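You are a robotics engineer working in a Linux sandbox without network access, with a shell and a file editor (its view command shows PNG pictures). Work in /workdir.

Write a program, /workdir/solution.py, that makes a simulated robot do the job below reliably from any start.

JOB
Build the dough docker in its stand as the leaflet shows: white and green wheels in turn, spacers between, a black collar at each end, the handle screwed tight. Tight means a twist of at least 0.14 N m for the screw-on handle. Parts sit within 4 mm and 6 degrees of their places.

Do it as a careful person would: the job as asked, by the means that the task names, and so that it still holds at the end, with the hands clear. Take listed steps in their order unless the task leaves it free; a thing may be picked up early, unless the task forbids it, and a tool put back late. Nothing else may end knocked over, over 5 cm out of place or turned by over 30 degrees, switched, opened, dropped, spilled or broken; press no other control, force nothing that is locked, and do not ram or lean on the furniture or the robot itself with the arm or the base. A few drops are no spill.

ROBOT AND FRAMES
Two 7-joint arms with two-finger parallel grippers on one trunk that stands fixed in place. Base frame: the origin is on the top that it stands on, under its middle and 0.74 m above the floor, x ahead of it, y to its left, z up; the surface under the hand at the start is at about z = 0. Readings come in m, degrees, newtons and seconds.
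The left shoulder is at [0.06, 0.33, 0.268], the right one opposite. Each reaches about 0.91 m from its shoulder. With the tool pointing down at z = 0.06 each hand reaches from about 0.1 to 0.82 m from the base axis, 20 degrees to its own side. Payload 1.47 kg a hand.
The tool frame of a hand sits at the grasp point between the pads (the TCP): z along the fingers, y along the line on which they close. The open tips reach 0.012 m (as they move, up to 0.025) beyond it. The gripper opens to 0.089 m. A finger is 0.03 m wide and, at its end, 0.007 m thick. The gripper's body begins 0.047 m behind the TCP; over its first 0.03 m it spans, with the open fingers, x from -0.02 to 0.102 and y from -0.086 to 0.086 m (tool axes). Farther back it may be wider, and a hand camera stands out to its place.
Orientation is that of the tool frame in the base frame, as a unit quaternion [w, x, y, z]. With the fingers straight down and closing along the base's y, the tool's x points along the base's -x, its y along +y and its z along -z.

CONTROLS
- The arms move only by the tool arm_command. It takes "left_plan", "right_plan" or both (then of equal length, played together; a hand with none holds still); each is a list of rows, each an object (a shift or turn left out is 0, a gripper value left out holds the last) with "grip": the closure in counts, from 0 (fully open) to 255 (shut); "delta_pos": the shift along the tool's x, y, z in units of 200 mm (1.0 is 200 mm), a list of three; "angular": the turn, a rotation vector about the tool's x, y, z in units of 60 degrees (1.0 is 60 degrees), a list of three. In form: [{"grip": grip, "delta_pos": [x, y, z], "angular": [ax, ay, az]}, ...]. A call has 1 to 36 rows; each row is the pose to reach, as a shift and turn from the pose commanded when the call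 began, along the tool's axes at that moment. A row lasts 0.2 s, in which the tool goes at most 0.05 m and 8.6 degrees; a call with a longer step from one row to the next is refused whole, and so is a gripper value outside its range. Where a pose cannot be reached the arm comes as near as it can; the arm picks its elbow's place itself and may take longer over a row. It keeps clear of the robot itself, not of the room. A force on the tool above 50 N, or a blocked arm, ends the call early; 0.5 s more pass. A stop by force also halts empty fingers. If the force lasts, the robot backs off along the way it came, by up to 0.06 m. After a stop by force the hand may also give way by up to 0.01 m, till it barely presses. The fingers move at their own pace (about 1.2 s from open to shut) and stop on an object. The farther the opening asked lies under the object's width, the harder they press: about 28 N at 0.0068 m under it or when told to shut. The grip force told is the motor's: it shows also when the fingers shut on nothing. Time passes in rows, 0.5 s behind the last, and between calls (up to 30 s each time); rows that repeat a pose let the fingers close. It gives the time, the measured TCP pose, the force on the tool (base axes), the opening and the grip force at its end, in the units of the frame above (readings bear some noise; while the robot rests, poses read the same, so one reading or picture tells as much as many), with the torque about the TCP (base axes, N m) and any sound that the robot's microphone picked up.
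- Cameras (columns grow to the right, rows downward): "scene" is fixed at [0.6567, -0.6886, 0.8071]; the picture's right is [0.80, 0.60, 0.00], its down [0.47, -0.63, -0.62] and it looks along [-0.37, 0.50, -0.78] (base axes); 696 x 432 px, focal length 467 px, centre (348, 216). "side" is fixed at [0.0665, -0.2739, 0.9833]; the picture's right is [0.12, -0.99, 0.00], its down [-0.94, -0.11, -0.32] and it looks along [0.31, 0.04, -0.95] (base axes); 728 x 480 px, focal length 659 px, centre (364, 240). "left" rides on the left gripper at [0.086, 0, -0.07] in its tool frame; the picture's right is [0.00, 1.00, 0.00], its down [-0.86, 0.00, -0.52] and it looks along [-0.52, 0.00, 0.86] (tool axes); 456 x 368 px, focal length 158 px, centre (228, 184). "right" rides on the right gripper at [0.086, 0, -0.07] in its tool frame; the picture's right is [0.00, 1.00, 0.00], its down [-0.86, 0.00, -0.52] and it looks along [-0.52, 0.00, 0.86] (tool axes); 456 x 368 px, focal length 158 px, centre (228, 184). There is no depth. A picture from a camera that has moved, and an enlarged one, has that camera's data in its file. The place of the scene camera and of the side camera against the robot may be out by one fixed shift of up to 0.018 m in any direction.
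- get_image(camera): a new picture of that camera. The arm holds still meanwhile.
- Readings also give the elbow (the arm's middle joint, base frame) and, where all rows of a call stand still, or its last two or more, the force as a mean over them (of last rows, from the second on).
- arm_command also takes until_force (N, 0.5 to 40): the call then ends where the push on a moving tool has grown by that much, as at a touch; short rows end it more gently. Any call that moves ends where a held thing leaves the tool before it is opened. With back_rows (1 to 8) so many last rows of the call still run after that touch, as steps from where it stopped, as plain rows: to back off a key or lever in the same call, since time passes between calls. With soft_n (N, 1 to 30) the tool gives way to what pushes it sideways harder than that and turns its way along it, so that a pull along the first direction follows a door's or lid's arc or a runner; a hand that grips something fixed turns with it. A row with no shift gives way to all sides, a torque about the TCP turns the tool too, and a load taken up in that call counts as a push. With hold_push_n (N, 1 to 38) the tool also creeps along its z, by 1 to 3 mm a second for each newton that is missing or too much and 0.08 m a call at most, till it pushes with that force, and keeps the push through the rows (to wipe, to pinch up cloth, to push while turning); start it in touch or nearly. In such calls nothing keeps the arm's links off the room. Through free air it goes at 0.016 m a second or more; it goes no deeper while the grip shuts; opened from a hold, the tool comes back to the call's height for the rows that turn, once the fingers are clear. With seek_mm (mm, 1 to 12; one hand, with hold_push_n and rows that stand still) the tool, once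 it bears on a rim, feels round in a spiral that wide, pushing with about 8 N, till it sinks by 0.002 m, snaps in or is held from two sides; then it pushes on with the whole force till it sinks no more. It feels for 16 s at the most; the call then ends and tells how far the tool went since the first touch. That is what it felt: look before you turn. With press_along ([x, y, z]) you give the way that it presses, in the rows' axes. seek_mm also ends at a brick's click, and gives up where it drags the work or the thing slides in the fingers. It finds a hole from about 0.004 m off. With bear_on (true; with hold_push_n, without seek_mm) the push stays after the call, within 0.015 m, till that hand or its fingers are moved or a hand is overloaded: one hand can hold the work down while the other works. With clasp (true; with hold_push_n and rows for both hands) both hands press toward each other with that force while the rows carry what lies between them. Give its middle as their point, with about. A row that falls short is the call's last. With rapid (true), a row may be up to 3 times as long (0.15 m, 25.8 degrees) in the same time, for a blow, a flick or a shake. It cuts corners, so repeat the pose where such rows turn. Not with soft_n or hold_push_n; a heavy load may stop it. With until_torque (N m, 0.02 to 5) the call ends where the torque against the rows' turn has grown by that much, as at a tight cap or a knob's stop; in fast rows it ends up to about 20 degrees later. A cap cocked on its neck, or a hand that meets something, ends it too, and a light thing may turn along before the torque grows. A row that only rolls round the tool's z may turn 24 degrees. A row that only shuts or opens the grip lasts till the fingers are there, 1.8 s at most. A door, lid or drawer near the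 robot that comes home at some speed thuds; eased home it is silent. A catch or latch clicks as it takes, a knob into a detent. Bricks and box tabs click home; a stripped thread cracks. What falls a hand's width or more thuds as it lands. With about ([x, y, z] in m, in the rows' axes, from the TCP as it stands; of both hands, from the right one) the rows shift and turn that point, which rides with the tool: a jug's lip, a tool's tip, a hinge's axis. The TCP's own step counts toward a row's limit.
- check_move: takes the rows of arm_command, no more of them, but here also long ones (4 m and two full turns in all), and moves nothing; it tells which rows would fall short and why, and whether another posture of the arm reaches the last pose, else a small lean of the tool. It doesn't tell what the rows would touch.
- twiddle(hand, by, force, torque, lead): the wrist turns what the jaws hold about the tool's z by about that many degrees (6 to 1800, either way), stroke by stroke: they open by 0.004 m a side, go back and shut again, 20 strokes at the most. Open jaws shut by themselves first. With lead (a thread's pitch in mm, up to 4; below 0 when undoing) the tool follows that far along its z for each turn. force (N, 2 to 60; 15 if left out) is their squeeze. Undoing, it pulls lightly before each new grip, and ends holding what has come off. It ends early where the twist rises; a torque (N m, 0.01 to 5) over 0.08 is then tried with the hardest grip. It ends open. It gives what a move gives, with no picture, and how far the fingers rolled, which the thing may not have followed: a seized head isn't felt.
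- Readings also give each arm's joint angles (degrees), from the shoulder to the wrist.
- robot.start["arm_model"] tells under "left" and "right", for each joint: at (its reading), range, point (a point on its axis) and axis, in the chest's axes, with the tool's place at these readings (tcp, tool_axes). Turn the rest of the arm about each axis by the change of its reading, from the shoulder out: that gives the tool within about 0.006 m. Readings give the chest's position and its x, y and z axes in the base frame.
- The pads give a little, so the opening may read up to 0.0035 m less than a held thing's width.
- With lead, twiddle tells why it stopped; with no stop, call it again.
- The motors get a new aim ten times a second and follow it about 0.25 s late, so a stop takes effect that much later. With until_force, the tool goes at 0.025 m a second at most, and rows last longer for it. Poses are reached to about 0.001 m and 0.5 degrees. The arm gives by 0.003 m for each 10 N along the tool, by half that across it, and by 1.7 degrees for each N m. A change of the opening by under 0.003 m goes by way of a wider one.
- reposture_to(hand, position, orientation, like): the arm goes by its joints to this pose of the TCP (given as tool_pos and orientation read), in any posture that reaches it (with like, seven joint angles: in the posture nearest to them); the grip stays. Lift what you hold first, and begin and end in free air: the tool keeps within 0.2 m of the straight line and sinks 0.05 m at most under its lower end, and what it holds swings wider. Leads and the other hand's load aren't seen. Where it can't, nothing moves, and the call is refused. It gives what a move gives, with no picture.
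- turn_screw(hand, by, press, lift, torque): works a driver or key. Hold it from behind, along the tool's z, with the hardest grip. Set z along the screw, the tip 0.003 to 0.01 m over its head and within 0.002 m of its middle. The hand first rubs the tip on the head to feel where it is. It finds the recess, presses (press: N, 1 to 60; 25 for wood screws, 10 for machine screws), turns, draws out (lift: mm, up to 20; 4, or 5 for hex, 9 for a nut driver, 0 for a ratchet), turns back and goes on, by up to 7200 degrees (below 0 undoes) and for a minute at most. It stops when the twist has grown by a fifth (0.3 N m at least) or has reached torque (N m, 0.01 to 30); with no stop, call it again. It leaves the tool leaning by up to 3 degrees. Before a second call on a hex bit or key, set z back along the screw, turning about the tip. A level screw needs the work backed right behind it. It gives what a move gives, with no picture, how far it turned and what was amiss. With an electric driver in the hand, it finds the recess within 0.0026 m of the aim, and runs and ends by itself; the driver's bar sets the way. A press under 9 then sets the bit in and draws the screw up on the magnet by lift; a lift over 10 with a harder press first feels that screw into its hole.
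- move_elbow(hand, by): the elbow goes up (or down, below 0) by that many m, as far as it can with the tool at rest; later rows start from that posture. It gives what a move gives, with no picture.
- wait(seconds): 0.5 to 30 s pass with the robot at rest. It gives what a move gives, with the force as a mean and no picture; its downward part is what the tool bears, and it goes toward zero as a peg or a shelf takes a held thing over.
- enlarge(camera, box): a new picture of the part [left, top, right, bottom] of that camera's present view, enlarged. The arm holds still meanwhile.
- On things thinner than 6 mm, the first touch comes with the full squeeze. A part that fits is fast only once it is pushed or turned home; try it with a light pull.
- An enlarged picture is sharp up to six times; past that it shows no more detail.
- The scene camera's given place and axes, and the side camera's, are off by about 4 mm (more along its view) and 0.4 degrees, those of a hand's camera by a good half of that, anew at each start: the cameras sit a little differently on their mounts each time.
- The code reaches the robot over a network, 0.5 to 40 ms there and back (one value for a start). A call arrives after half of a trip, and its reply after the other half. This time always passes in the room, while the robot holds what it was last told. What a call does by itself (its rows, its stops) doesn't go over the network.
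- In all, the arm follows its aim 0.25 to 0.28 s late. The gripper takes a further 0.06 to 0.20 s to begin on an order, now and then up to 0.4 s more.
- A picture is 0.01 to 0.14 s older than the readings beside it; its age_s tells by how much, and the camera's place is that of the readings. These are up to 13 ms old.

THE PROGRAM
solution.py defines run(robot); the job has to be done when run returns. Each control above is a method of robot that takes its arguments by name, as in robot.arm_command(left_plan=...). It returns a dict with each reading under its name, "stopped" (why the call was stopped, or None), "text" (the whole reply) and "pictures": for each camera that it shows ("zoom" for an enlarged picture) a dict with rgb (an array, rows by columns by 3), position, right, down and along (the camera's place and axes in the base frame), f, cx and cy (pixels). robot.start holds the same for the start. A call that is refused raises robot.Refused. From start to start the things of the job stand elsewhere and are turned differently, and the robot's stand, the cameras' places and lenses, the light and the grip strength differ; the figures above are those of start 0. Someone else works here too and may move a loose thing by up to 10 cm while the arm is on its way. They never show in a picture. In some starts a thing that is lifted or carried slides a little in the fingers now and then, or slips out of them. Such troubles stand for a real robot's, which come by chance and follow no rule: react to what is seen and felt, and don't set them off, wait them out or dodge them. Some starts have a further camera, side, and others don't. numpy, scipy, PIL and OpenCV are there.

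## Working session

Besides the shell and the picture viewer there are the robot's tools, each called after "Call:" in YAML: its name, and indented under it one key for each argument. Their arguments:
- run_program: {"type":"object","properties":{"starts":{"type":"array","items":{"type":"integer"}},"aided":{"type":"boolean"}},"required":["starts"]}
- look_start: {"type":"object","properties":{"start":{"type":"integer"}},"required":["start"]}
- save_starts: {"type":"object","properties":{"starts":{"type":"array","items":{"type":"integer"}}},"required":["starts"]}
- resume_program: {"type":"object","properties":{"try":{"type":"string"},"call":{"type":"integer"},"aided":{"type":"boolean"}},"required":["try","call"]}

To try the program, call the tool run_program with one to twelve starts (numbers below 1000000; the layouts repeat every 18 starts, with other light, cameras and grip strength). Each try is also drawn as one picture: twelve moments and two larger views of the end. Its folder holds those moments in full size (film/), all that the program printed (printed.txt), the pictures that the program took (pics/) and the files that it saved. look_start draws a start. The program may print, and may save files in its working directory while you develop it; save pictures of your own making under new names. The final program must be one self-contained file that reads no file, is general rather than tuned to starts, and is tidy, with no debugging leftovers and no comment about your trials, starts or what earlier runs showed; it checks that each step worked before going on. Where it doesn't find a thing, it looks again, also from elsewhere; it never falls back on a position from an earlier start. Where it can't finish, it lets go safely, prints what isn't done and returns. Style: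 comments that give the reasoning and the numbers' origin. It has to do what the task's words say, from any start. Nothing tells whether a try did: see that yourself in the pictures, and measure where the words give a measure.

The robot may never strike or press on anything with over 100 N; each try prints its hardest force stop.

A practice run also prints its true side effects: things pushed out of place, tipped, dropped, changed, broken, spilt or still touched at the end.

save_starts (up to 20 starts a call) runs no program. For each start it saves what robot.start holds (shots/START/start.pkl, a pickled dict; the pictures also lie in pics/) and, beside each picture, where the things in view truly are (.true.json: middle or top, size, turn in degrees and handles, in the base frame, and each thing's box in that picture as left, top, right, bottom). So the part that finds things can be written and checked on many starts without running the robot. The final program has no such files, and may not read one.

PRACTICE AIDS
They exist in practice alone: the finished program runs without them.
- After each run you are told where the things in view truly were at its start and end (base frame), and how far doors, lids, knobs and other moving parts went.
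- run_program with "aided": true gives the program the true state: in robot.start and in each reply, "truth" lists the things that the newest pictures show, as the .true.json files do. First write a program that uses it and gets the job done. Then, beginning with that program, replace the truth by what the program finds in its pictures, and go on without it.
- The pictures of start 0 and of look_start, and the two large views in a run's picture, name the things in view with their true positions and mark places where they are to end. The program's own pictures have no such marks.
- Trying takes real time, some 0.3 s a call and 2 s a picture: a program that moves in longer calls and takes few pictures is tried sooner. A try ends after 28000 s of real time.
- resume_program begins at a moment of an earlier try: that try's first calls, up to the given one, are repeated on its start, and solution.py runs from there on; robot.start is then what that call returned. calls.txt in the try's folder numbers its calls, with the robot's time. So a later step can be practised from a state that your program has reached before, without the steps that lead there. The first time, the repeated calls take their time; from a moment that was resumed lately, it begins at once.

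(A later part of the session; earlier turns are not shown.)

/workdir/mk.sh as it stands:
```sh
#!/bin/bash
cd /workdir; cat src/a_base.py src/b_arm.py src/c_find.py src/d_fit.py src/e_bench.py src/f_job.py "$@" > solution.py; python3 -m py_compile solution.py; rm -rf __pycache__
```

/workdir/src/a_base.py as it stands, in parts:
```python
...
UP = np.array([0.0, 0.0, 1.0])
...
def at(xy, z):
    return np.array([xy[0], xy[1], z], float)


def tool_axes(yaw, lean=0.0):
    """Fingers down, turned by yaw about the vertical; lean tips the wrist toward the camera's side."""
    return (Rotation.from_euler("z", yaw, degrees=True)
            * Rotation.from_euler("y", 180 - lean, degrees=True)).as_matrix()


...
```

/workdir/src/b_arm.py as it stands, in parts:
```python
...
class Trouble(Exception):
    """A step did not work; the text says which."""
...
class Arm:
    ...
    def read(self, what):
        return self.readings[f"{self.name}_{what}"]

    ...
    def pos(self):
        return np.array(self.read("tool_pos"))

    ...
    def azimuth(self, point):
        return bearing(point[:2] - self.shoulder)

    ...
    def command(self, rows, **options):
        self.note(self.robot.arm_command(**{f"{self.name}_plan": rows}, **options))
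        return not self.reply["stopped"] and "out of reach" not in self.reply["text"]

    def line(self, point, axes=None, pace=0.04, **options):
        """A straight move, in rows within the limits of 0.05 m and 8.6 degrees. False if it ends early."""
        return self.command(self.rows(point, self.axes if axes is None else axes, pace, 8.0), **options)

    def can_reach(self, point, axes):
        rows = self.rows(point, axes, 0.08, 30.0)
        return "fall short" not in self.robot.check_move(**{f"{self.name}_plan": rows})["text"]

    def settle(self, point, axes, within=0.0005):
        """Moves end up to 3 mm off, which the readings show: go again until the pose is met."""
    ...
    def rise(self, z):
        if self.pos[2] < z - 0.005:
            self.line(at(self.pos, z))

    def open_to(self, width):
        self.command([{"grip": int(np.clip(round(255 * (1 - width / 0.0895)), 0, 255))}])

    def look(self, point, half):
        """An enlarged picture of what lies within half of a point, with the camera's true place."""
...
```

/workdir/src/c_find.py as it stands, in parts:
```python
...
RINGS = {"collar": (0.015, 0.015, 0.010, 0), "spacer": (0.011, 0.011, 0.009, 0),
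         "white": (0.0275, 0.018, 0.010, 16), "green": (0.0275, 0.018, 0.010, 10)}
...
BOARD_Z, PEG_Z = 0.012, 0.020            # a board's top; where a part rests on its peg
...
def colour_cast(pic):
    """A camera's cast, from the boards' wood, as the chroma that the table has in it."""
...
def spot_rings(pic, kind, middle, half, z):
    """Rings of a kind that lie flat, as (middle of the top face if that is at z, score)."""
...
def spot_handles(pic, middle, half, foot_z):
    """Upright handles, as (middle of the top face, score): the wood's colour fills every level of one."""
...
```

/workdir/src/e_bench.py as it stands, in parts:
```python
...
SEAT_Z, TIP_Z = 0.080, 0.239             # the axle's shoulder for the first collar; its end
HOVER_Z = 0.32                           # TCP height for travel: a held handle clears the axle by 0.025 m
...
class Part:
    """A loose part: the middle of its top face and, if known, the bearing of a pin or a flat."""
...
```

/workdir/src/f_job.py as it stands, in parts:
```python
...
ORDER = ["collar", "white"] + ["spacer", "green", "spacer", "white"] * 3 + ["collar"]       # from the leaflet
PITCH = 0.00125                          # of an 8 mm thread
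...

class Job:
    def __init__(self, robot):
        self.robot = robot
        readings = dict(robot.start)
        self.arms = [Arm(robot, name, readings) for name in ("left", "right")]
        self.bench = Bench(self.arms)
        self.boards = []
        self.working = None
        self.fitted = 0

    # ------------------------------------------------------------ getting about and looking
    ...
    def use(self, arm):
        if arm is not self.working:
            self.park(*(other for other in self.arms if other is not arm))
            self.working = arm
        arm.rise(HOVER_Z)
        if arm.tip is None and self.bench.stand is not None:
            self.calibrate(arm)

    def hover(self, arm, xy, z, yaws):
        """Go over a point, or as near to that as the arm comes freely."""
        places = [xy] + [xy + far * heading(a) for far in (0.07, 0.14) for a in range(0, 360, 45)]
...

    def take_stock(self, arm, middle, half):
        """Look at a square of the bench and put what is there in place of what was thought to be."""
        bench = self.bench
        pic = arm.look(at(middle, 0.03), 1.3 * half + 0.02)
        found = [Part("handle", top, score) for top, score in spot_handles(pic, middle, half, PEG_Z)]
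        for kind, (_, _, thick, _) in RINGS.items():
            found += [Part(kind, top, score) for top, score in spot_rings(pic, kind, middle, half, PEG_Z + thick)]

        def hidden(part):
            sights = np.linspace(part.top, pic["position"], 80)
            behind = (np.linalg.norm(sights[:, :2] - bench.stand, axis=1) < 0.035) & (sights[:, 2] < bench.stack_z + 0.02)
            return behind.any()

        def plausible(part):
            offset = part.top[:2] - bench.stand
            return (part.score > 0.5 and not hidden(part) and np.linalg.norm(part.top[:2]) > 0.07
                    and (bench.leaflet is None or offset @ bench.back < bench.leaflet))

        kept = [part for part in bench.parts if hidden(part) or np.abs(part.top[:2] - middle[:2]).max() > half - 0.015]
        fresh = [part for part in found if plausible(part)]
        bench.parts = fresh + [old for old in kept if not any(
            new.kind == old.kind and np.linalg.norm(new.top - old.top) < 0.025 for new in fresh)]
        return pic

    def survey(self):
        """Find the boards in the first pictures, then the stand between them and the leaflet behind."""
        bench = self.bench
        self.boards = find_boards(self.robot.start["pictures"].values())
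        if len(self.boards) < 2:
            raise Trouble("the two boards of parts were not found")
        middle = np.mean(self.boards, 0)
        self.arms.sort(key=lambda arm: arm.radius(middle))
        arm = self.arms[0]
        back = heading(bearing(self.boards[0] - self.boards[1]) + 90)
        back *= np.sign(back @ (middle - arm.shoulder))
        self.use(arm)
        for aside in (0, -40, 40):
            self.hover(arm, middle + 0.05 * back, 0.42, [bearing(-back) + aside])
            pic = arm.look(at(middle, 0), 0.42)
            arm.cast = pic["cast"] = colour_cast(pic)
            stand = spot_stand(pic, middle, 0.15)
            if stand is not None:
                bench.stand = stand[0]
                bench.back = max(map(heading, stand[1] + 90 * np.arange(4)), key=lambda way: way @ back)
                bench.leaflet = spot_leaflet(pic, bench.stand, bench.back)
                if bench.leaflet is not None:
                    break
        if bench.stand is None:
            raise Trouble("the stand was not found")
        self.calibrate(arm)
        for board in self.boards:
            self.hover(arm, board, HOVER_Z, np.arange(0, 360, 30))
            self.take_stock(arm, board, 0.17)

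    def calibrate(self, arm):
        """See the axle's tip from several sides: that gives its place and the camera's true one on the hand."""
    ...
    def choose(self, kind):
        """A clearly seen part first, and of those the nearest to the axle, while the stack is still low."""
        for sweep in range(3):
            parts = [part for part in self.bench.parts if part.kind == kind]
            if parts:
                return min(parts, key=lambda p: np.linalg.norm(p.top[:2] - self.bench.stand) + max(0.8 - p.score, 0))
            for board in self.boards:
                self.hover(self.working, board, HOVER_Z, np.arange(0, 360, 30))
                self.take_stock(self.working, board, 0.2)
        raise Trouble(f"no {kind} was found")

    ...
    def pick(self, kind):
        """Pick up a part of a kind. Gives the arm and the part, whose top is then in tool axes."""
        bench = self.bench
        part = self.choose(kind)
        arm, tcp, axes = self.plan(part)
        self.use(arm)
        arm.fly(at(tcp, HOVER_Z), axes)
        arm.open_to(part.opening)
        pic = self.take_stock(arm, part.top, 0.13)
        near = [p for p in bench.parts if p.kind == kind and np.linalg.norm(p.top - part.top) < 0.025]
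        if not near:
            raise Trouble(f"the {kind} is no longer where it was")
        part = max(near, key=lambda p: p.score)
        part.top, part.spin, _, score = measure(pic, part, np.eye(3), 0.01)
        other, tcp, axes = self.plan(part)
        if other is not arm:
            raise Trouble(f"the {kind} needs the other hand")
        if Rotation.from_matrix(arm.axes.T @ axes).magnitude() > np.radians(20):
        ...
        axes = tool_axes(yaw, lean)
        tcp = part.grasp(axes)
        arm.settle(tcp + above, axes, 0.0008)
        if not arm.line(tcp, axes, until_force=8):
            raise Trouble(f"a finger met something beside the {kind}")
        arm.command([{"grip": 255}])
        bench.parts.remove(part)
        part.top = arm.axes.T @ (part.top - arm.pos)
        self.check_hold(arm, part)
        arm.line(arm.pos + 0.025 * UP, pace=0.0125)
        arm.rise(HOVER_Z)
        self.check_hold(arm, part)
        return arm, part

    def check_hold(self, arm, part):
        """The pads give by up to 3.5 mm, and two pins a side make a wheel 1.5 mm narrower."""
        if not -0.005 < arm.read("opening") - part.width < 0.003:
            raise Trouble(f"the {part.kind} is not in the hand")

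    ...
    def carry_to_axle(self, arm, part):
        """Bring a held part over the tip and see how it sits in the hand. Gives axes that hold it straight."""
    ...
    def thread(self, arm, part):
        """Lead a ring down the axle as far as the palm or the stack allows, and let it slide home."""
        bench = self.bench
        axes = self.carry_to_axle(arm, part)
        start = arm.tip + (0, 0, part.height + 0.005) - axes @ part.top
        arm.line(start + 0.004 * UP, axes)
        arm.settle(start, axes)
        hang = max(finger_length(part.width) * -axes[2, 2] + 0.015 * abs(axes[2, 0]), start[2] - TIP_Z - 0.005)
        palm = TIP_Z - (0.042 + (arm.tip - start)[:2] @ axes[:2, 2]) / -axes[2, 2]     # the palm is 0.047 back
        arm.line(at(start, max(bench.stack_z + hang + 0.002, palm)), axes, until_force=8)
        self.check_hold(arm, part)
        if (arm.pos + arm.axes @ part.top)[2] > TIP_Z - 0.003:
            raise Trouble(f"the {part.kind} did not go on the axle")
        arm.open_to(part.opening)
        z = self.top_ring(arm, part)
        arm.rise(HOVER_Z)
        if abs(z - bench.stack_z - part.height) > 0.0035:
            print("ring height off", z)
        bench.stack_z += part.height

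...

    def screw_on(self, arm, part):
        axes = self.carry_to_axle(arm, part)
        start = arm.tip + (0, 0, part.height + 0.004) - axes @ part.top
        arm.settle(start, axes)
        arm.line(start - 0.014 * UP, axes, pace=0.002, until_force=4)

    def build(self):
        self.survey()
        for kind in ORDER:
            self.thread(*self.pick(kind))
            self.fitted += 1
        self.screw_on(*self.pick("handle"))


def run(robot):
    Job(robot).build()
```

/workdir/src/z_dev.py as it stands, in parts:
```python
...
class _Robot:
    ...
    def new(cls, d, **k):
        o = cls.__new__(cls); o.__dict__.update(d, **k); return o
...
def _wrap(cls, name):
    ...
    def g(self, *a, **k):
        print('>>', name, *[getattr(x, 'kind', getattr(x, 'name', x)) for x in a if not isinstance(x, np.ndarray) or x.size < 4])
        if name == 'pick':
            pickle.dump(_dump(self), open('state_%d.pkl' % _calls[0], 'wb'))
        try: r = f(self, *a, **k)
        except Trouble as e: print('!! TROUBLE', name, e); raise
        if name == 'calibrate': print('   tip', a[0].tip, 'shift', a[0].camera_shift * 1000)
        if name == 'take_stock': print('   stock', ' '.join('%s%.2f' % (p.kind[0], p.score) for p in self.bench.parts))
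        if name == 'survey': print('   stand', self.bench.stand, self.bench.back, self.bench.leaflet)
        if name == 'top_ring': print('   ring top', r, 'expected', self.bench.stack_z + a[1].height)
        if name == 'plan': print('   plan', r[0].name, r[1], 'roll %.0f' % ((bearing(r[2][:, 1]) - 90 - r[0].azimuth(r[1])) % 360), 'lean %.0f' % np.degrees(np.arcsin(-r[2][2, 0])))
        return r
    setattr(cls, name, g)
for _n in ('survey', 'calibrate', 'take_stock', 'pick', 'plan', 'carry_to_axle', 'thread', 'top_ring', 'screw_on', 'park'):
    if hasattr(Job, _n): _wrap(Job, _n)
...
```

```bash
cd /workdir; python3 - <<'EOF'
import re
p='src/f_job.py'; s=open(p).read()

a=s.index("    def take_stock("); b=s.index("    def survey(")
s=s[:a]+'''    def take_stock(self, arm, middle, half):
        """Look at a square of the bench and put what is there in place of what was thought to be."""
        bench = self.bench
        pic = arm.look(at(middle, 0.03), 1.3 * half + 0.02)

        def behind(part, xy, radius, top):
            sights = np.linspace(part.top, pic["position"], 120)
            return ((np.linalg.norm(sights[:, :2] - xy[:2], axis=1) < radius) & (sights[:, 2] < top)).any()

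        def hidden(part):
            return behind(part, bench.stand, 0.035, bench.stack_z + 0.02)

        def plausible(part):
            offset = part.top[:2] - bench.stand
            return (part.score > 0.5 and not hidden(part) and np.linalg.norm(part.top[:2]) > 0.07
                    and (bench.leaflet is None or offset @ bench.back < bench.leaflet))

        fresh = [Part("handle", top, score) for top, score in spot_handles(pic, middle, half, PEG_Z)]
        for kind, (_, _, thick, _) in RINGS.items():
            fresh += [Part(kind, top, score) for top, score in spot_rings(pic, kind, middle, half, PEG_Z + thick)]
        fresh = list(filter(plausible, fresh))
        # Spacers and handle are both reddish wood: where one patch passes for both, the better match stands.
        for handle in [part for part in fresh if part.kind == "handle"]:
            rivals = [part for part in fresh if part.kind == "spacer" and behind(part, handle.top, 0.02, handle.top[2])]
            losers = [handle] if any(rival.score > handle.score for rival in rivals) else rivals
            fresh = [part for part in fresh if part not in losers]
        kept = [part for part in bench.parts if hidden(part) or np.abs(part.top[:2] - middle[:2]).max() > half - 0.015]
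        bench.parts = fresh + [old for old in kept if not any(
            new.kind == old.kind and np.linalg.norm(new.top - old.top) < 0.025 for new in fresh)]
        return pic

'''+s[b:]

s=s.replace('''            arm.cast = pic["cast"] = colour_cast(pic)
''','''            arm.cast = pic["cast"] = colour_cast(pic)
''')
s=s.replace('''        if arm.tip is None and self.bench.stand is not None:
            self.calibrate(arm)
''','''        if arm.tip is None and self.bench.stand is not None:
            self.hover(arm, self.bench.stand, 0.42, np.arange(0, 360, 30))
            arm.cast = colour_cast(arm.look(at(self.bench.stand, 0), 0.42))
            self.calibrate(arm)
''')

a=s.index("    def screw_on(")
s=s[:a]+'''    def screw_on(self, arm, part):
        axes = self.carry_to_axle(arm, part)
        start = arm.tip + (0, 0, part.height + 0.004) - axes @ part.top
        arm.settle(start, axes, 0.0007)
        arm.line(start - 0.014 * UP, axes, pace=0.002, until_force=4)
        self.check_hold(arm, part)
        if (arm.pos + arm.axes @ part.top)[2] - part.height > TIP_Z - 0.0015:
            raise Trouble("the handle did not go on the thread")
        arm.swing(arm.tip, -90, until_torque=0.1)
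        self.held = None
        self.tighten(arm, (arm.pos + arm.axes @ part.top)[2] - 0.02)

    def tighten(self, arm, z):
        for stroke in range(40):
            arm.open_to(0.044)
            back = 90 * round((arm.azimuth(arm.tip) + 270 - arm.yaw) % 360 / 90)
            arm.roll(back, 24)
            arm.settle(at(arm.tip, z), tool_axes(arm.yaw), 0.001)
            arm.command([{"grip": 255}])
            yaw = arm.yaw
            if not arm.roll(-180, 24, until_torque=0.08):
                break
            z -= PITCH / 2

    def fit_part(self, kind):
        """Pick up a part and fit it; after a mishap look again and have another go."""
        for _ in range(8):
            try:
                if self.held is None:
                    self.pick(kind)
                (self.screw_on if kind == "handle" else self.thread)(self.working, self.held)
                return
            except Trouble as trouble:
                print(f"Trying again: {trouble}.")
                self.back_off()
        raise Trouble(f"the {kind} could not be fitted")

    def back_off(self):
        arm = self.working
        if self.held is not None and not holds(arm, self.held):
            self.held = None
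        if self.held is None and arm.read("finger_force") > 5:
            arm.open_to(arm.read("opening") + 0.018)
        arm.rise(HOVER_Z)

    def build(self):
        self.survey()
        for kind in ORDER + ["handle"]:
            self.fit_part(kind)
            self.fitted += 1
        self.working.open_to(0.06)
        self.working.rise(0.38)


def run(robot):
    Job(robot).build()
'''
s=s.replace('''    def check_hold(self, arm, part):
        """The pads give by up to 3.5 mm, and two pins a side make a wheel 1.5 mm narrower."""
        if not -0.005 < arm.read("opening") - part.width < 0.003:
''','''    def check_hold(self, arm, part):
        if not holds(arm, part):
''')
s=s.replace('''class Job:
''','''def holds(arm, part):
    """The pads give by up to 3.5 mm, and two pins a side make a wheel 1.5 mm narrower."""
    return -0.005 < arm.read("opening") - part.width < 0.003


class Job:
''')
s=s.replace('''        self.working = None
        self.fitted = 0
''','''        self.working = self.held = None
        self.fitted = 0
        self.doubts = []                                         # where a pick has been tried
''')
s=s.replace('''                return min(parts, key=lambda p: np.linalg.norm(p.top[:2] - self.bench.stand) + max(0.8 - p.score, 0))
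''','''                return min(parts, key=lambda p: np.linalg.norm(p.top[:2] - self.bench.stand) + max(0.8 - p.score, 0)
                           + 0.3 * sum(np.linalg.norm(p.top - doubt) < 0.02 for doubt in self.doubts))
''')
s=s.replace('''        part = self.choose(kind)
''','''        part = self.choose(kind)
        self.doubts.append(part.top)
''')
s=s.replace('''        self.check_hold(arm, part)
        arm.line(arm.pos + 0.025 * UP, pace=0.0125)
        arm.rise(HOVER_Z)
        self.check_hold(arm, part)
        return arm, part
''','''        self.check_hold(arm, part)
        self.held = part
        arm.line(arm.pos + 0.025 * UP, pace=0.0125)
        arm.rise(HOVER_Z)
        self.check_hold(arm, part)
''')
s=s.replace('''        arm.settle(start, axes)
        hang''','''        arm.settle(start, axes, 0.0008)
        hang''')
s=s.replace('''        arm.open_to(part.opening)
        z = self.top_ring''','''        arm.open_to(part.opening)
        self.held = None
        z = self.top_ring''')
s=s.replace("        arm.line(start + 0.004 * UP, axes)\n","        arm.line(start + 0.002 * UP, axes)\n")
open(p,'w').write(s)

p='src/b_arm.py'; s=open(p).read()
s=s.replace('''    def can_reach(''','''    def swing(self, centre, degrees, **options):
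        """Turn the hand about an upright line through a point, anticlockwise from above."""
        count, axes = int(np.ceil(abs(degrees) / 8)), self.axes
        rows = [{"angular": (axes[2] * degrees * t / 60).tolist()} for t in np.arange(1, count + 1) / count]
        return self.command(rows, about=(axes.T @ (at(centre, self.pos[2]) - self.pos)).tolist(), **options)

    def roll(self, degrees, pace, **options):
        """Turn the upright hand about its own axis, anticlockwise from above."""
        count = max(int(np.ceil(abs(degrees) / pace)), 1)
        return self.command([{"angular": [0, 0, -degrees * t / 60]} for t in np.arange(1, count + 1) / count], **options)

    def can_reach(''')
open(p,'w').write(s)
p='src/z_dev.py'; s=open(p).read()
s=s.replace("'screw_on', 'park')","'screw_on', 'park', 'tighten', 'back_off')").replace("if name == 'pick':","if name in ('pick', 'tighten'):")
open(p,'w').write(s)
EOF
./mk.sh src/z_dev.py
```

```text
(no output)
```

Call:
run_program:
  starts: [0]

```text
start 0: the program ran to its end; ended at 580 s after 427 calls; force stops 0; side effects: none; picture: runs/015_start0/film.png
truly, at the start (base frame, m): end collar middle [0.545, -0.443, 0.025], turned -28.0 degrees; fine pin wheel middle [0.283, -0.027, 0.025], turned -52.0 degrees; spacer middle [0.494, -0.416, 0.025], turned -14.0 degrees; coarse pin wheel middle [0.488, -0.232, 0.025], turned -7.0 degrees; spacer middle [0.442, -0.389, 0.025], turned 0.0 degrees; fine pin wheel middle [0.328, -0.102, 0.025], turned -24.0 degrees; spacer middle [0.391, -0.362, 0.025], turned 14.0 degrees; coarse pin wheel middle [0.524, -0.349, 0.025], turned 21.0 degrees; spacer middle [0.144, -0.105, 0.025], turned -3.0 degrees; fine pin wheel middle [0.208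, -0.071, 0.025], turned 4.0 degrees; spacer middle [0.173, -0.155, 0.025], turned 11.0 degrees; coarse pin wheel middle [0.447, -0.309, 0.025], turned 49.0 degrees; spacer middle [0.203, -0.205, 0.025], turned 25.0 degrees; fine pin wheel middle [0.253, -0.146, 0.025], turned 32.0 degrees; end collar middle [0.114, -0.055, 0.025], turned 39.0 degrees; screw-on handle middle [0.565, -0.272, 0.058], turned -28.0 degrees
truly, at the end (base frame, m): end collar middle [0.339, -0.227, 0.218], turned -38.0 degrees; fine pin wheel middle [0.339, -0.227, 0.208], turned -65.0 degrees; spacer middle [0.34, -0.226, 0.179], turned -4.0 degrees; coarse pin wheel middle [0.339, -0.226, 0.151], turned -89.0 degrees; spacer middle [0.339, -0.227, 0.142], turned 17.0 degrees; fine pin wheel middle [0.339, -0.227, 0.132], turned 17.0 degrees; spacer middle [0.339, -0.226, 0.104], turned 54.0 degrees; coarse pin wheel middle [0.339, -0.227, 0.189], turned 21.0 degrees; spacer middle [0.339, -0.226, 0.161], turned -16.0 degrees; fine pin wheel middle [0.339, -0.226, 0.17], turned -15.0 degrees; spacer middle [0.339, -0.226, 0.123], turned -59.0 degrees; coarse pin wheel middle [0.339, -0.227, 0.114], turned -19.0 degrees; spacer middle [0.339, -0.227, 0.198], turned 175.0 degrees; fine pin wheel middle [0.339, -0.226, 0.095], turned 44.0 degrees; end collar middle [0.34, -0.226, 0.085], turned 62.0 degrees; screw-on handle middle [0.34, -0.226, 0.264], turned 32.0 degrees
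00 arm_comma r 533.2 [0.3394, -0.2248, 0.2825] F [-0.3, -0.2, -0.1] T 0.02 w 0.044  
401 arm_comma r 534.5 [0.3396, -0.2248, 0.2831] F [-0.5, 0.1, 0.8] T -0.04 w 0.0242  
402 arm_comma r 536.7 [0.3389, -0.2243, 0.2827] F [0.7, -0.5, 0.0] T 0.02 w 0.0242  
403 arm_comma r 538.0 [0.339, -0.2244, 0.2827] F [-1.0, 0.4, -0.5] T -0.01 w 0.044  
404 arm_comma r 540.2 [0.3387, -0.2241, 0.2825] F [-0.1, 0.6, -1.3] T 0.02 w 0.044  
405 arm_comma r 540.9 [0.3397, -0.2256, 0.2835] F [0.8, -0.6, 0.1] T 0.01 w 0.044  
406 arm_comma r 542.3 [0.3397, -0.2256, 0.2833] F [0.2, 0.4, -0.3] T -0.01 w 0.024  
407 arm_comma r 545.2 [0.3396, -0.2266, 0.2834] F [1.3, 1.0, 0.0] T -0.01 w 0.024  
408 arm_comma r 547.1 [0.3397, -0.2266, 0.2836] F [0.3, 0.3, -0.8] T -0.02 w 0.0438  
409 arm_comma r 549.2 [0.3399, -0.2268, 0.2836] F [0.8, -0.7, -0.6] T 0.01 w 0.0438  
410 arm_comma r 550.0 [0.3395, -0.2248, 0.2818] F [-0.1, -0.7, -0.4] T 0.02 w 0.0438  
411 arm_comma r 551.5 [0.3395, -0.2247, 0.2819] F [-0.3, -0.3, 0.0] T -0.02 w 0.0241  
412 arm_comma r 554.5 [0.3394, -0.2248, 0.2821] F [-0.5, -0.2, -0.8] T 0.01 w 0.0241  
413 arm_comma r 556.4 [0.3399, -0.2249, 0.282] F [0.8, 0.3, -0.3] T 0.0 w 0.0442  
414 arm_comma r 558.5 [0.3398, -0.224, 0.2817] F [-0.9, 0.1, 0.1] T 0.0 w 0.0442  
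415 arm_comma r 559.2 [0.34, -0.2258, 0.2825] F [-0.3, 0.4, 0.3] T -0.02 w 0.0442  
416 arm_comma r 560.6 [0.3399, -0.226, 0.282] F [0.3, -0.4, -0.1] T -0.04 w 0.0241  
417 arm_comma r 563.5 [0.3392, -0.2258, 0.2821] F [0.1, 1.0, -0.1] T 0.04 w 0.0241  
418 arm_comma r 565.4 [0.3391, -0.2258, 0.2818] F [-0.6, -0.3, 0.1] T 0.02 w 0.044  
419 arm_comma r 567.6 [0.3397, -0.2257, 0.2826] F [-0.9, -0.2, 0.0] T -0.03 w 0.044  
420 arm_comma r 569.1 [0.3396, -0.2258, 0.2824] F [-0.7, 0.2, -0.1] T 0.01 w 0.0241  
421 arm_comma r 571.3 [0.3396, -0.2262, 0.2818] F [-0.8, -0.9, -0.1] T 0.04 w 0.0241  
422 arm_comma r 572.4 [0.3396, -0.2262, 0.2817] F [0.4, -0.4, 0.4] T 0.02 w 0.044  
423 arm_comma r 574.7 [0.339, -0.2255, 0.2815] F [0.6, 0.2, -0.4] T 0.0 w 0.044  
424 arm_comma r 576.0 [0.3391, -0.2257, 0.2819] F [-0.1, 0.4, 0.6] T 0.01 w 0.0241  
425 arm_comma r 577.5 [0.3395, -0.2259, 0.2817] F [-0.5, 1.1, 0.4] T -0.05 w 0.0241  ['stopped in row 5 (right hand): the torque grew by the amount asked; the commanded pose is now the measured one']
426 arm_comma r 578.9 [0.3395, -0.2259, 0.2816] F [-0.5, 0.2, 0.0] T -0.02 w 0.0602  
427 arm_comma r 580.0 [0.3383, -0.2271, 0.3801] F [-0.3, -0.5, 0.1] T -0.01 w 0.0602
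```

View /workdir/runs/015_start0/film.png

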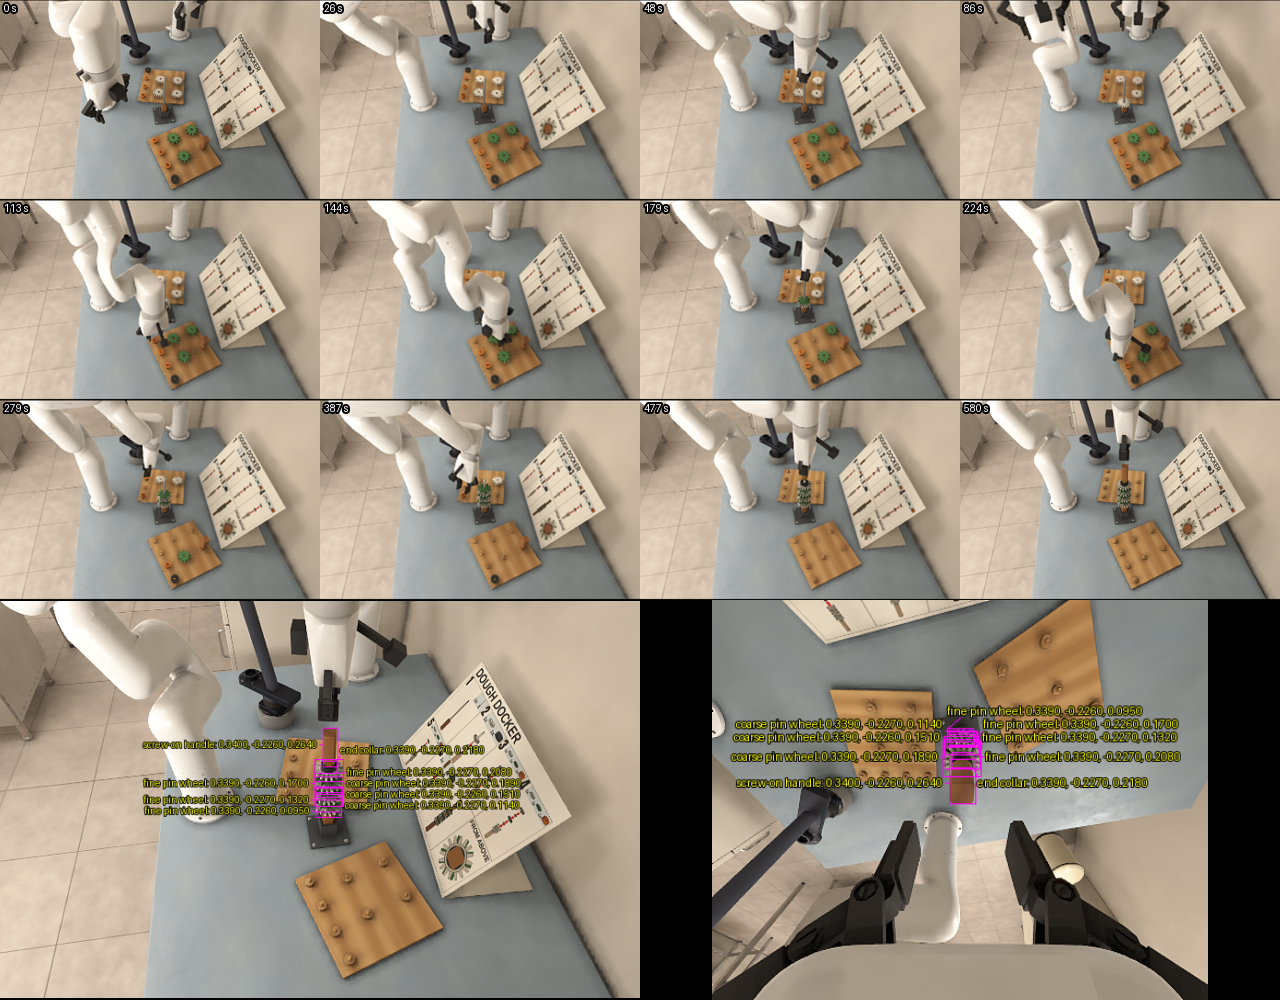

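```bash
cd /workdir; f=runs/015_start0/printed.txt; grep -nE "TROUBLE|Trying|heard|ring top|stopped|REFUSED|plan " $f | cut -c1-220; grep -A24 ">> screw_on" $f | cut -c1-200; ls runs/015_start0
```

```text
35:>> plan collar
36:   plan right [ 0.115  -0.055   0.0413] roll 101 lean 0
43:>> plan collar
44:   plan right [ 0.1136 -0.0548  0.0413] roll 101 lean 0
69:   ring top 0.08995541548198861 expected 0.09
72:>> plan white
73:   plan right [ 0.253  -0.146   0.0385] roll 151 lean 0
81:>> plan white
82:   plan right [ 0.2528 -0.1459  0.0385] roll 135 lean 0
108:   ring top 0.09915478200695747 expected 0.09999999999999999
111:>> plan spacer
112:   plan left [ 0.205  -0.203   0.0419] roll 195 lean 0
141:>> plan spacer
142:   plan right [ 0.2029 -0.1974  0.0445] roll 47 lean -20
143:!! TROUBLE pick the spacer needs the other hand
144:Trying again: the spacer needs the other hand.
147:>> plan spacer
148:   plan right [ 0.395  -0.361   0.0419] roll 155 lean 0
157:>> plan spacer
158:   plan right [ 0.3905 -0.3613  0.0419] roll 155 lean 0
182:   ring top 0.10983602963476842 expected 0.10899999999999999
185:>> plan green
186:   plan right [ 0.446  -0.308   0.0385] roll 222 lean 0
194:>> plan green
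195:   plan right [ 0.4477 -0.308   0.0385] roll 262 lean 0
223:   ring top 0.12004165834239944 expected 0.11899999999999998
226:>> plan spacer
227:   plan right [ 0.1757 -0.1531  0.0436] roll 183 lean 10
234:>> plan spacer
235:   plan right [ 0.1751 -0.1515  0.0436] roll 183 lean 10
257:   ring top 0.12826699009483367 expected 0.12799999999999997
260:>> plan white
261:   plan right [ 0.328  -0.102   0.0385] roll 155 lean 0
269:>> plan white
270:   plan right [ 0.3274 -0.1011  0.0385] roll 149 lean 0
295:   ring top 0.13787548639174954 expected 0.13799999999999998
298:>> plan spacer
299:   plan right [ 0.444  -0.385   0.0419] roll 203 lean 0
306:>> plan spacer
307:   plan right [ 0.4423 -0.3885  0.0419] roll 204 lean 0
331:   ring top 0.14725106461352572 expected 0.147
334:>> plan green
335:   plan right [ 0.488  -0.232   0.0385] roll 182 lean 0
343:>> plan green
344:   plan right [ 0.4883 -0.2304  0.0385] roll 268 lean 0
371:   ring top 0.15692247163167428 expected 0.157
374:>> plan spacer
375:   plan right [ 0.1464 -0.1026  0.0436] roll 156 lean 10
382:>> plan spacer
383:   plan right [ 0.1461 -0.1018  0.0436] roll 156 lean 10
405:   ring top 0.16534432544156147 expected 0.166
408:>> plan white
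409:   plan right [ 0.208  -0.071   0.0385] roll 165 lean 0
417:>> plan white
418:   plan right [ 0.2084 -0.0707  0.0385] roll 180 lean 0
443:   ring top 0.1755511236544896 expected 0.17600000000000002
446:>> plan spacer
447:   plan right [ 0.494  -0.414   0.0419] roll 206 lean 0
454:>> plan spacer
455:   plan right [ 0.4929 -0.4144  0.0419] roll 206 lean 0
479:   ring top 0.18424256410372283 expected 0.18500000000000003
482:>> plan green
483:   plan right [ 0.524  -0.349   0.0385] roll 197 lean 0
491:>> plan green
492:   plan right [ 0.524  -0.3487  0.0385] roll 203 lean 0
518:   ring top 0.19450366053275098 expected 0.19500000000000003
521:>> plan spacer
522:   plan right [ 0.205  -0.1937  0.0445] roll 47 lean -20
529:>> plan spacer
530:   plan right [ 0.2014 -0.1967  0.0445] roll 47 lean -20
554:   ring top 0.2034006504008243 expected 0.20400000000000004
557:>> plan white
558:   plan right [ 0.283  -0.027   0.0385] roll 186 lean 0
566:>> plan white
567:   plan right [ 0.283  -0.0261  0.0385] roll 176 lean 0
592:   ring top 0.2131953472308367 expected 0.21400000000000005
595:>> plan collar
596:   plan right [ 0.545  -0.441   0.0413] roll 208 lean 0
603:>> plan collar
604:   plan right [ 0.5444 -0.4423  0.0413] roll 208 lean 0
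627:   ring top 0.2229494939112557 expected 0.22400000000000006
630:>> plan handle
631:   plan right [ 0.566 -0.272  0.075] roll 173 lean 0
638:>> plan handle
639:   plan right [ 0.5647 -0.2713  0.075 ] roll 145 lean 0
659:369 arm_comma r 479.5 [0.3381, -0.226, 0.2874] F [0.7, -0.2, -0.3] T 0.01 w 0.0239  ["stopped in row 8 (right hand): the force on the tool changed by as much as was asked; the commanded pose now lies on the row's lin
716:425 arm_comma r 577.5 [0.3395, -0.2259, 0.2817] F [-0.5, 1.1, 0.4] T -0.05 w 0.0241  ['stopped in row 5 (right hand): the torque grew by the amount asked; the commanded pose is now the measured one']
>> screw_on right handle
>> carry_to_axle right handle
365 reposture r 474.8 [0.3375, -0.2242, 0.3202] F [0.3, 1.1, 0.4] T 0.0 w 0.0239 [19.6, -35.8, 0.9, 133.5, 0.5, 82.3, -0.3] 
366 enlarge right
   fit [ 0.3391 -0.2233  0.3403] d [0.8 1.6 0. ] spin -177.4 tilt 0.0 score 0.51 1.0s
367 arm_comma r 476.6 [0.3403, -0.2274, 0.2982] F [-0.5, -0.3, -0.4] T 0.02 w 0.0239  
368 arm_comma r 477.3 [0.3377, -0.2257, 0.2979] F [-0.1, -0.2, -0.7] T 0.0 w 0.0239  
369 arm_comma r 479.5 [0.3381, -0.226, 0.2874] F [0.7, -0.2, -0.3] T 0.01 w 0.0239  ["stopped in row 8 (right hand): the force on the tool changed by as much as was asked; the commanded pose now lies 
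370 arm_comma r 482.4 [0.3377, -0.2241, 0.2872] F [0.3, -0.2, -3.5] T 0.01 w 0.0239  
>> tighten right 0.28733324983957304
371 arm_comma r 483.6 [0.3379, -0.2241, 0.2881] F [1.0, 0.0, -0.2] T -0.01 w 0.0441  
372 arm_comma r 485.7 [0.3374, -0.2242, 0.288] F [0.3, 1.1, 0.4] T 0.03 w 0.0441  
373 arm_comma r 486.5 [0.3394, -0.2255, 0.2876] F [-0.1, -0.1, -0.2] T 0.0 w 0.0441  
374 arm_comma r 487.8 [0.3394, -0.2254, 0.2876] F [-0.1, 0.0, -0.2] T 0.03 w 0.024  
375 arm_comma r 490.0 [0.3395, -0.2255, 0.287] F [-0.1, -0.2, 0.4] T 0.0 w 0.024  
376 arm_comma r 491.1 [0.3395, -0.2256, 0.287] F [0.5, 0.2, 0.2] T 0.05 w 0.0439  
377 arm_comma r 493.3 [0.3385, -0.2257, 0.2871] F [-0.3, 0.2, 0.3] T 0.04 w 0.0439  
378 arm_comma r 494.0 [0.3404, -0.2258, 0.2868] F [-0.1, 0.4, 0.6] T -0.02 w 0.0439  
379 arm_comma r 495.6 [0.3404, -0.2258, 0.2868] F [-0.3, -0.1, 1.0] T 0.04 w 0.0241  
380 arm_comma r 497.7 [0.3408, -0.2252, 0.2864] F [-1.1, -0.3, -0.5] T -0.01 w 0.0241  
381 arm_comma r 498.9 [0.3408, -0.2253, 0.2863] F [-0.5, 0.3, -0.7] T 0.0 w 0.0442  
382 arm_comma r 501.0 [0.3407, -0.2246, 0.2865] F [0.5, -0.5, 0.2] T 0.02 w 0.0442  
383 arm_comma r 501.8 [0.3398, -0.2257, 0.2866] F [-0.8, 0.0, 0.0] T 0.02 w 0.0442  
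384 arm_comma r 503.1 [0.3397, -0.2257, 0.2866] F [0.5, 0.1, 0.6] T 0.0 w 0.024  
385 arm_comma r 505.2 [0.3389, -0.2257, 0.2859] F [-0.4, 0.2, 1.1] T -0.03 w 0.024  
calls.txt
film
film.png
pics
printed.txt
solution.py
state_103.pkl
state_126.pkl
state_145.pkl
state_165.pkl
state_186.pkl
state_20.pkl
state_208.pkl
state_227.pkl
state_247.pkl
state_268.pkl
state_289.pkl
state_310.pkl
state_330.pkl
state_350.pkl
state_370.pkl
state_42.pkl
state_63.pkl
state_81.pkl
```

```bash
cd /workdir; cat > tmp/x1.py <<'EOF'
def _go(robot):
    job = Job(robot); job.survey(); job.fit_part('handle')
    arm = job.working
    for k in range(45):
        arm.command([{"angular": [0, 0, 3 / 60]}] * 3)
        print('   PROFILE', k, round(arm.yaw, 1), arm.read('torque'), arm.read('opening'))
        if 'crack' in arm.reply['text'] or abs(arm.read('torque')[2]) > 1.0: break
    arm.open_to(0.06); arm.rise(0.38)
_run = _go
EOF
./mk.sh src/z_dev.py tmp/x1.py; grep -E "fit .* spin" runs/015_start0/printed.txt | grep -E " 0\.3[01][0-9]* *\]" | cut -c1-120
```

```text
   fit [ 0.3383 -0.2241  0.3077] d [-1.   1.6 -0.2] spin 0.0 tilt 1.2 score 0.56 0.5s
   fit [ 0.3383 -0.2242  0.3115] d [-1.2  1.5 -0.6] spin 0.0 tilt 1.2 score 0.49 0.4s
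   fit [ 0.3382 -0.2243  0.3113] d [-0.1 -0.1 -0.2] spin -10.6 tilt 1.2 score 0.42 0.5s
   fit [ 0.3397 -0.2254  0.3082] d [ 0.6 -0.2  0.4] spin 0.0 tilt 1.2 score 0.57 0.5s
   fit [ 0.3386 -0.2242  0.3117] d [-1.3  0.8 -0.2] spin 0.0 tilt 1.2 score 0.55 0.3s
   fit [ 0.338  -0.2246  0.3111] d [-0.6 -0.4 -0.6] spin 0.4 tilt 2.0 score 0.48 0.4s
   fit [ 0.3386 -0.2252  0.3056] d [-1.1  0.9 -0.3] spin 0.0 tilt 2.0 score 0.52 0.8s
   fit [ 0.3376 -0.225   0.3186] d [-2.1  0.5  6. ] spin 0.0 tilt 2.0 score 0.45 0.4s
   fit [ 0.3376 -0.225   0.3186] d [0. 0. 0.] spin 11.4 tilt 2.0 score 0.41 0.5s
   fit [ 0.3384 -0.2237  0.3051] d [-1.   1.3  0. ] spin 0.0 tilt 2.0 score 0.53 0.7s
   fit [ 0.3389 -0.2243  0.3122] d [-0.4  1.1  1. ] spin 0.0 tilt 1.2 score 0.53 0.5s
   fit [ 0.3384 -0.2246  0.3116] d [-0.5 -0.3 -0.6] spin 0.0 tilt 2.0 score 0.48 0.4s
   fit [ 0.3393 -0.2253  0.3046] d [-0.7  0.6 -0.3] spin 0.0 tilt 2.0 score 0.53 0.7s
   fit [ 0.3382 -0.2258  0.3105] d [-1.8  0.4 -1. ] spin 0.0 tilt 2.0 score 0.48 0.2s
   fit [ 0.3376 -0.2261  0.3099] d [-0.6 -0.3 -0.6] spin -11.4 tilt 0.0 score 0.42 0.2s
   fit [ 0.3387 -0.2256  0.3076] d [-0.3 -0.8 -0.2] spin 0.0 tilt 1.2 score 0.50 0.6s
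   fit [ 0.3378 -0.2234  0.3117] d [-1.3  1.5 -0.6] spin 0.0 tilt 2.0 score 0.54 0.5s
   fit [ 0.3375 -0.2236  0.3113] d [-0.3 -0.2 -0.4] spin 0.4 tilt 2.0 score 0.48 0.5s
   fit [ 0.3394 -0.2246  0.3044] d [-0.4  1.4 -1.4] spin 0.0 tilt 0.8 score 0.62 0.5s
   fit [ 0.3394 -0.2245  0.3116] d [0.  1.2 1. ] spin 0.0 tilt 2.0 score 0.48 0.4s
   fit [ 0.3394 -0.2245  0.3116] d [0. 0. 0.] spin -11.0 tilt 2.0 score 0.42 0.6s
   fit [ 0.3391 -0.2249  0.3087] d [-0.2  0.4 -0.2] spin 0.0 tilt 1.2 score 0.55 0.5s
```

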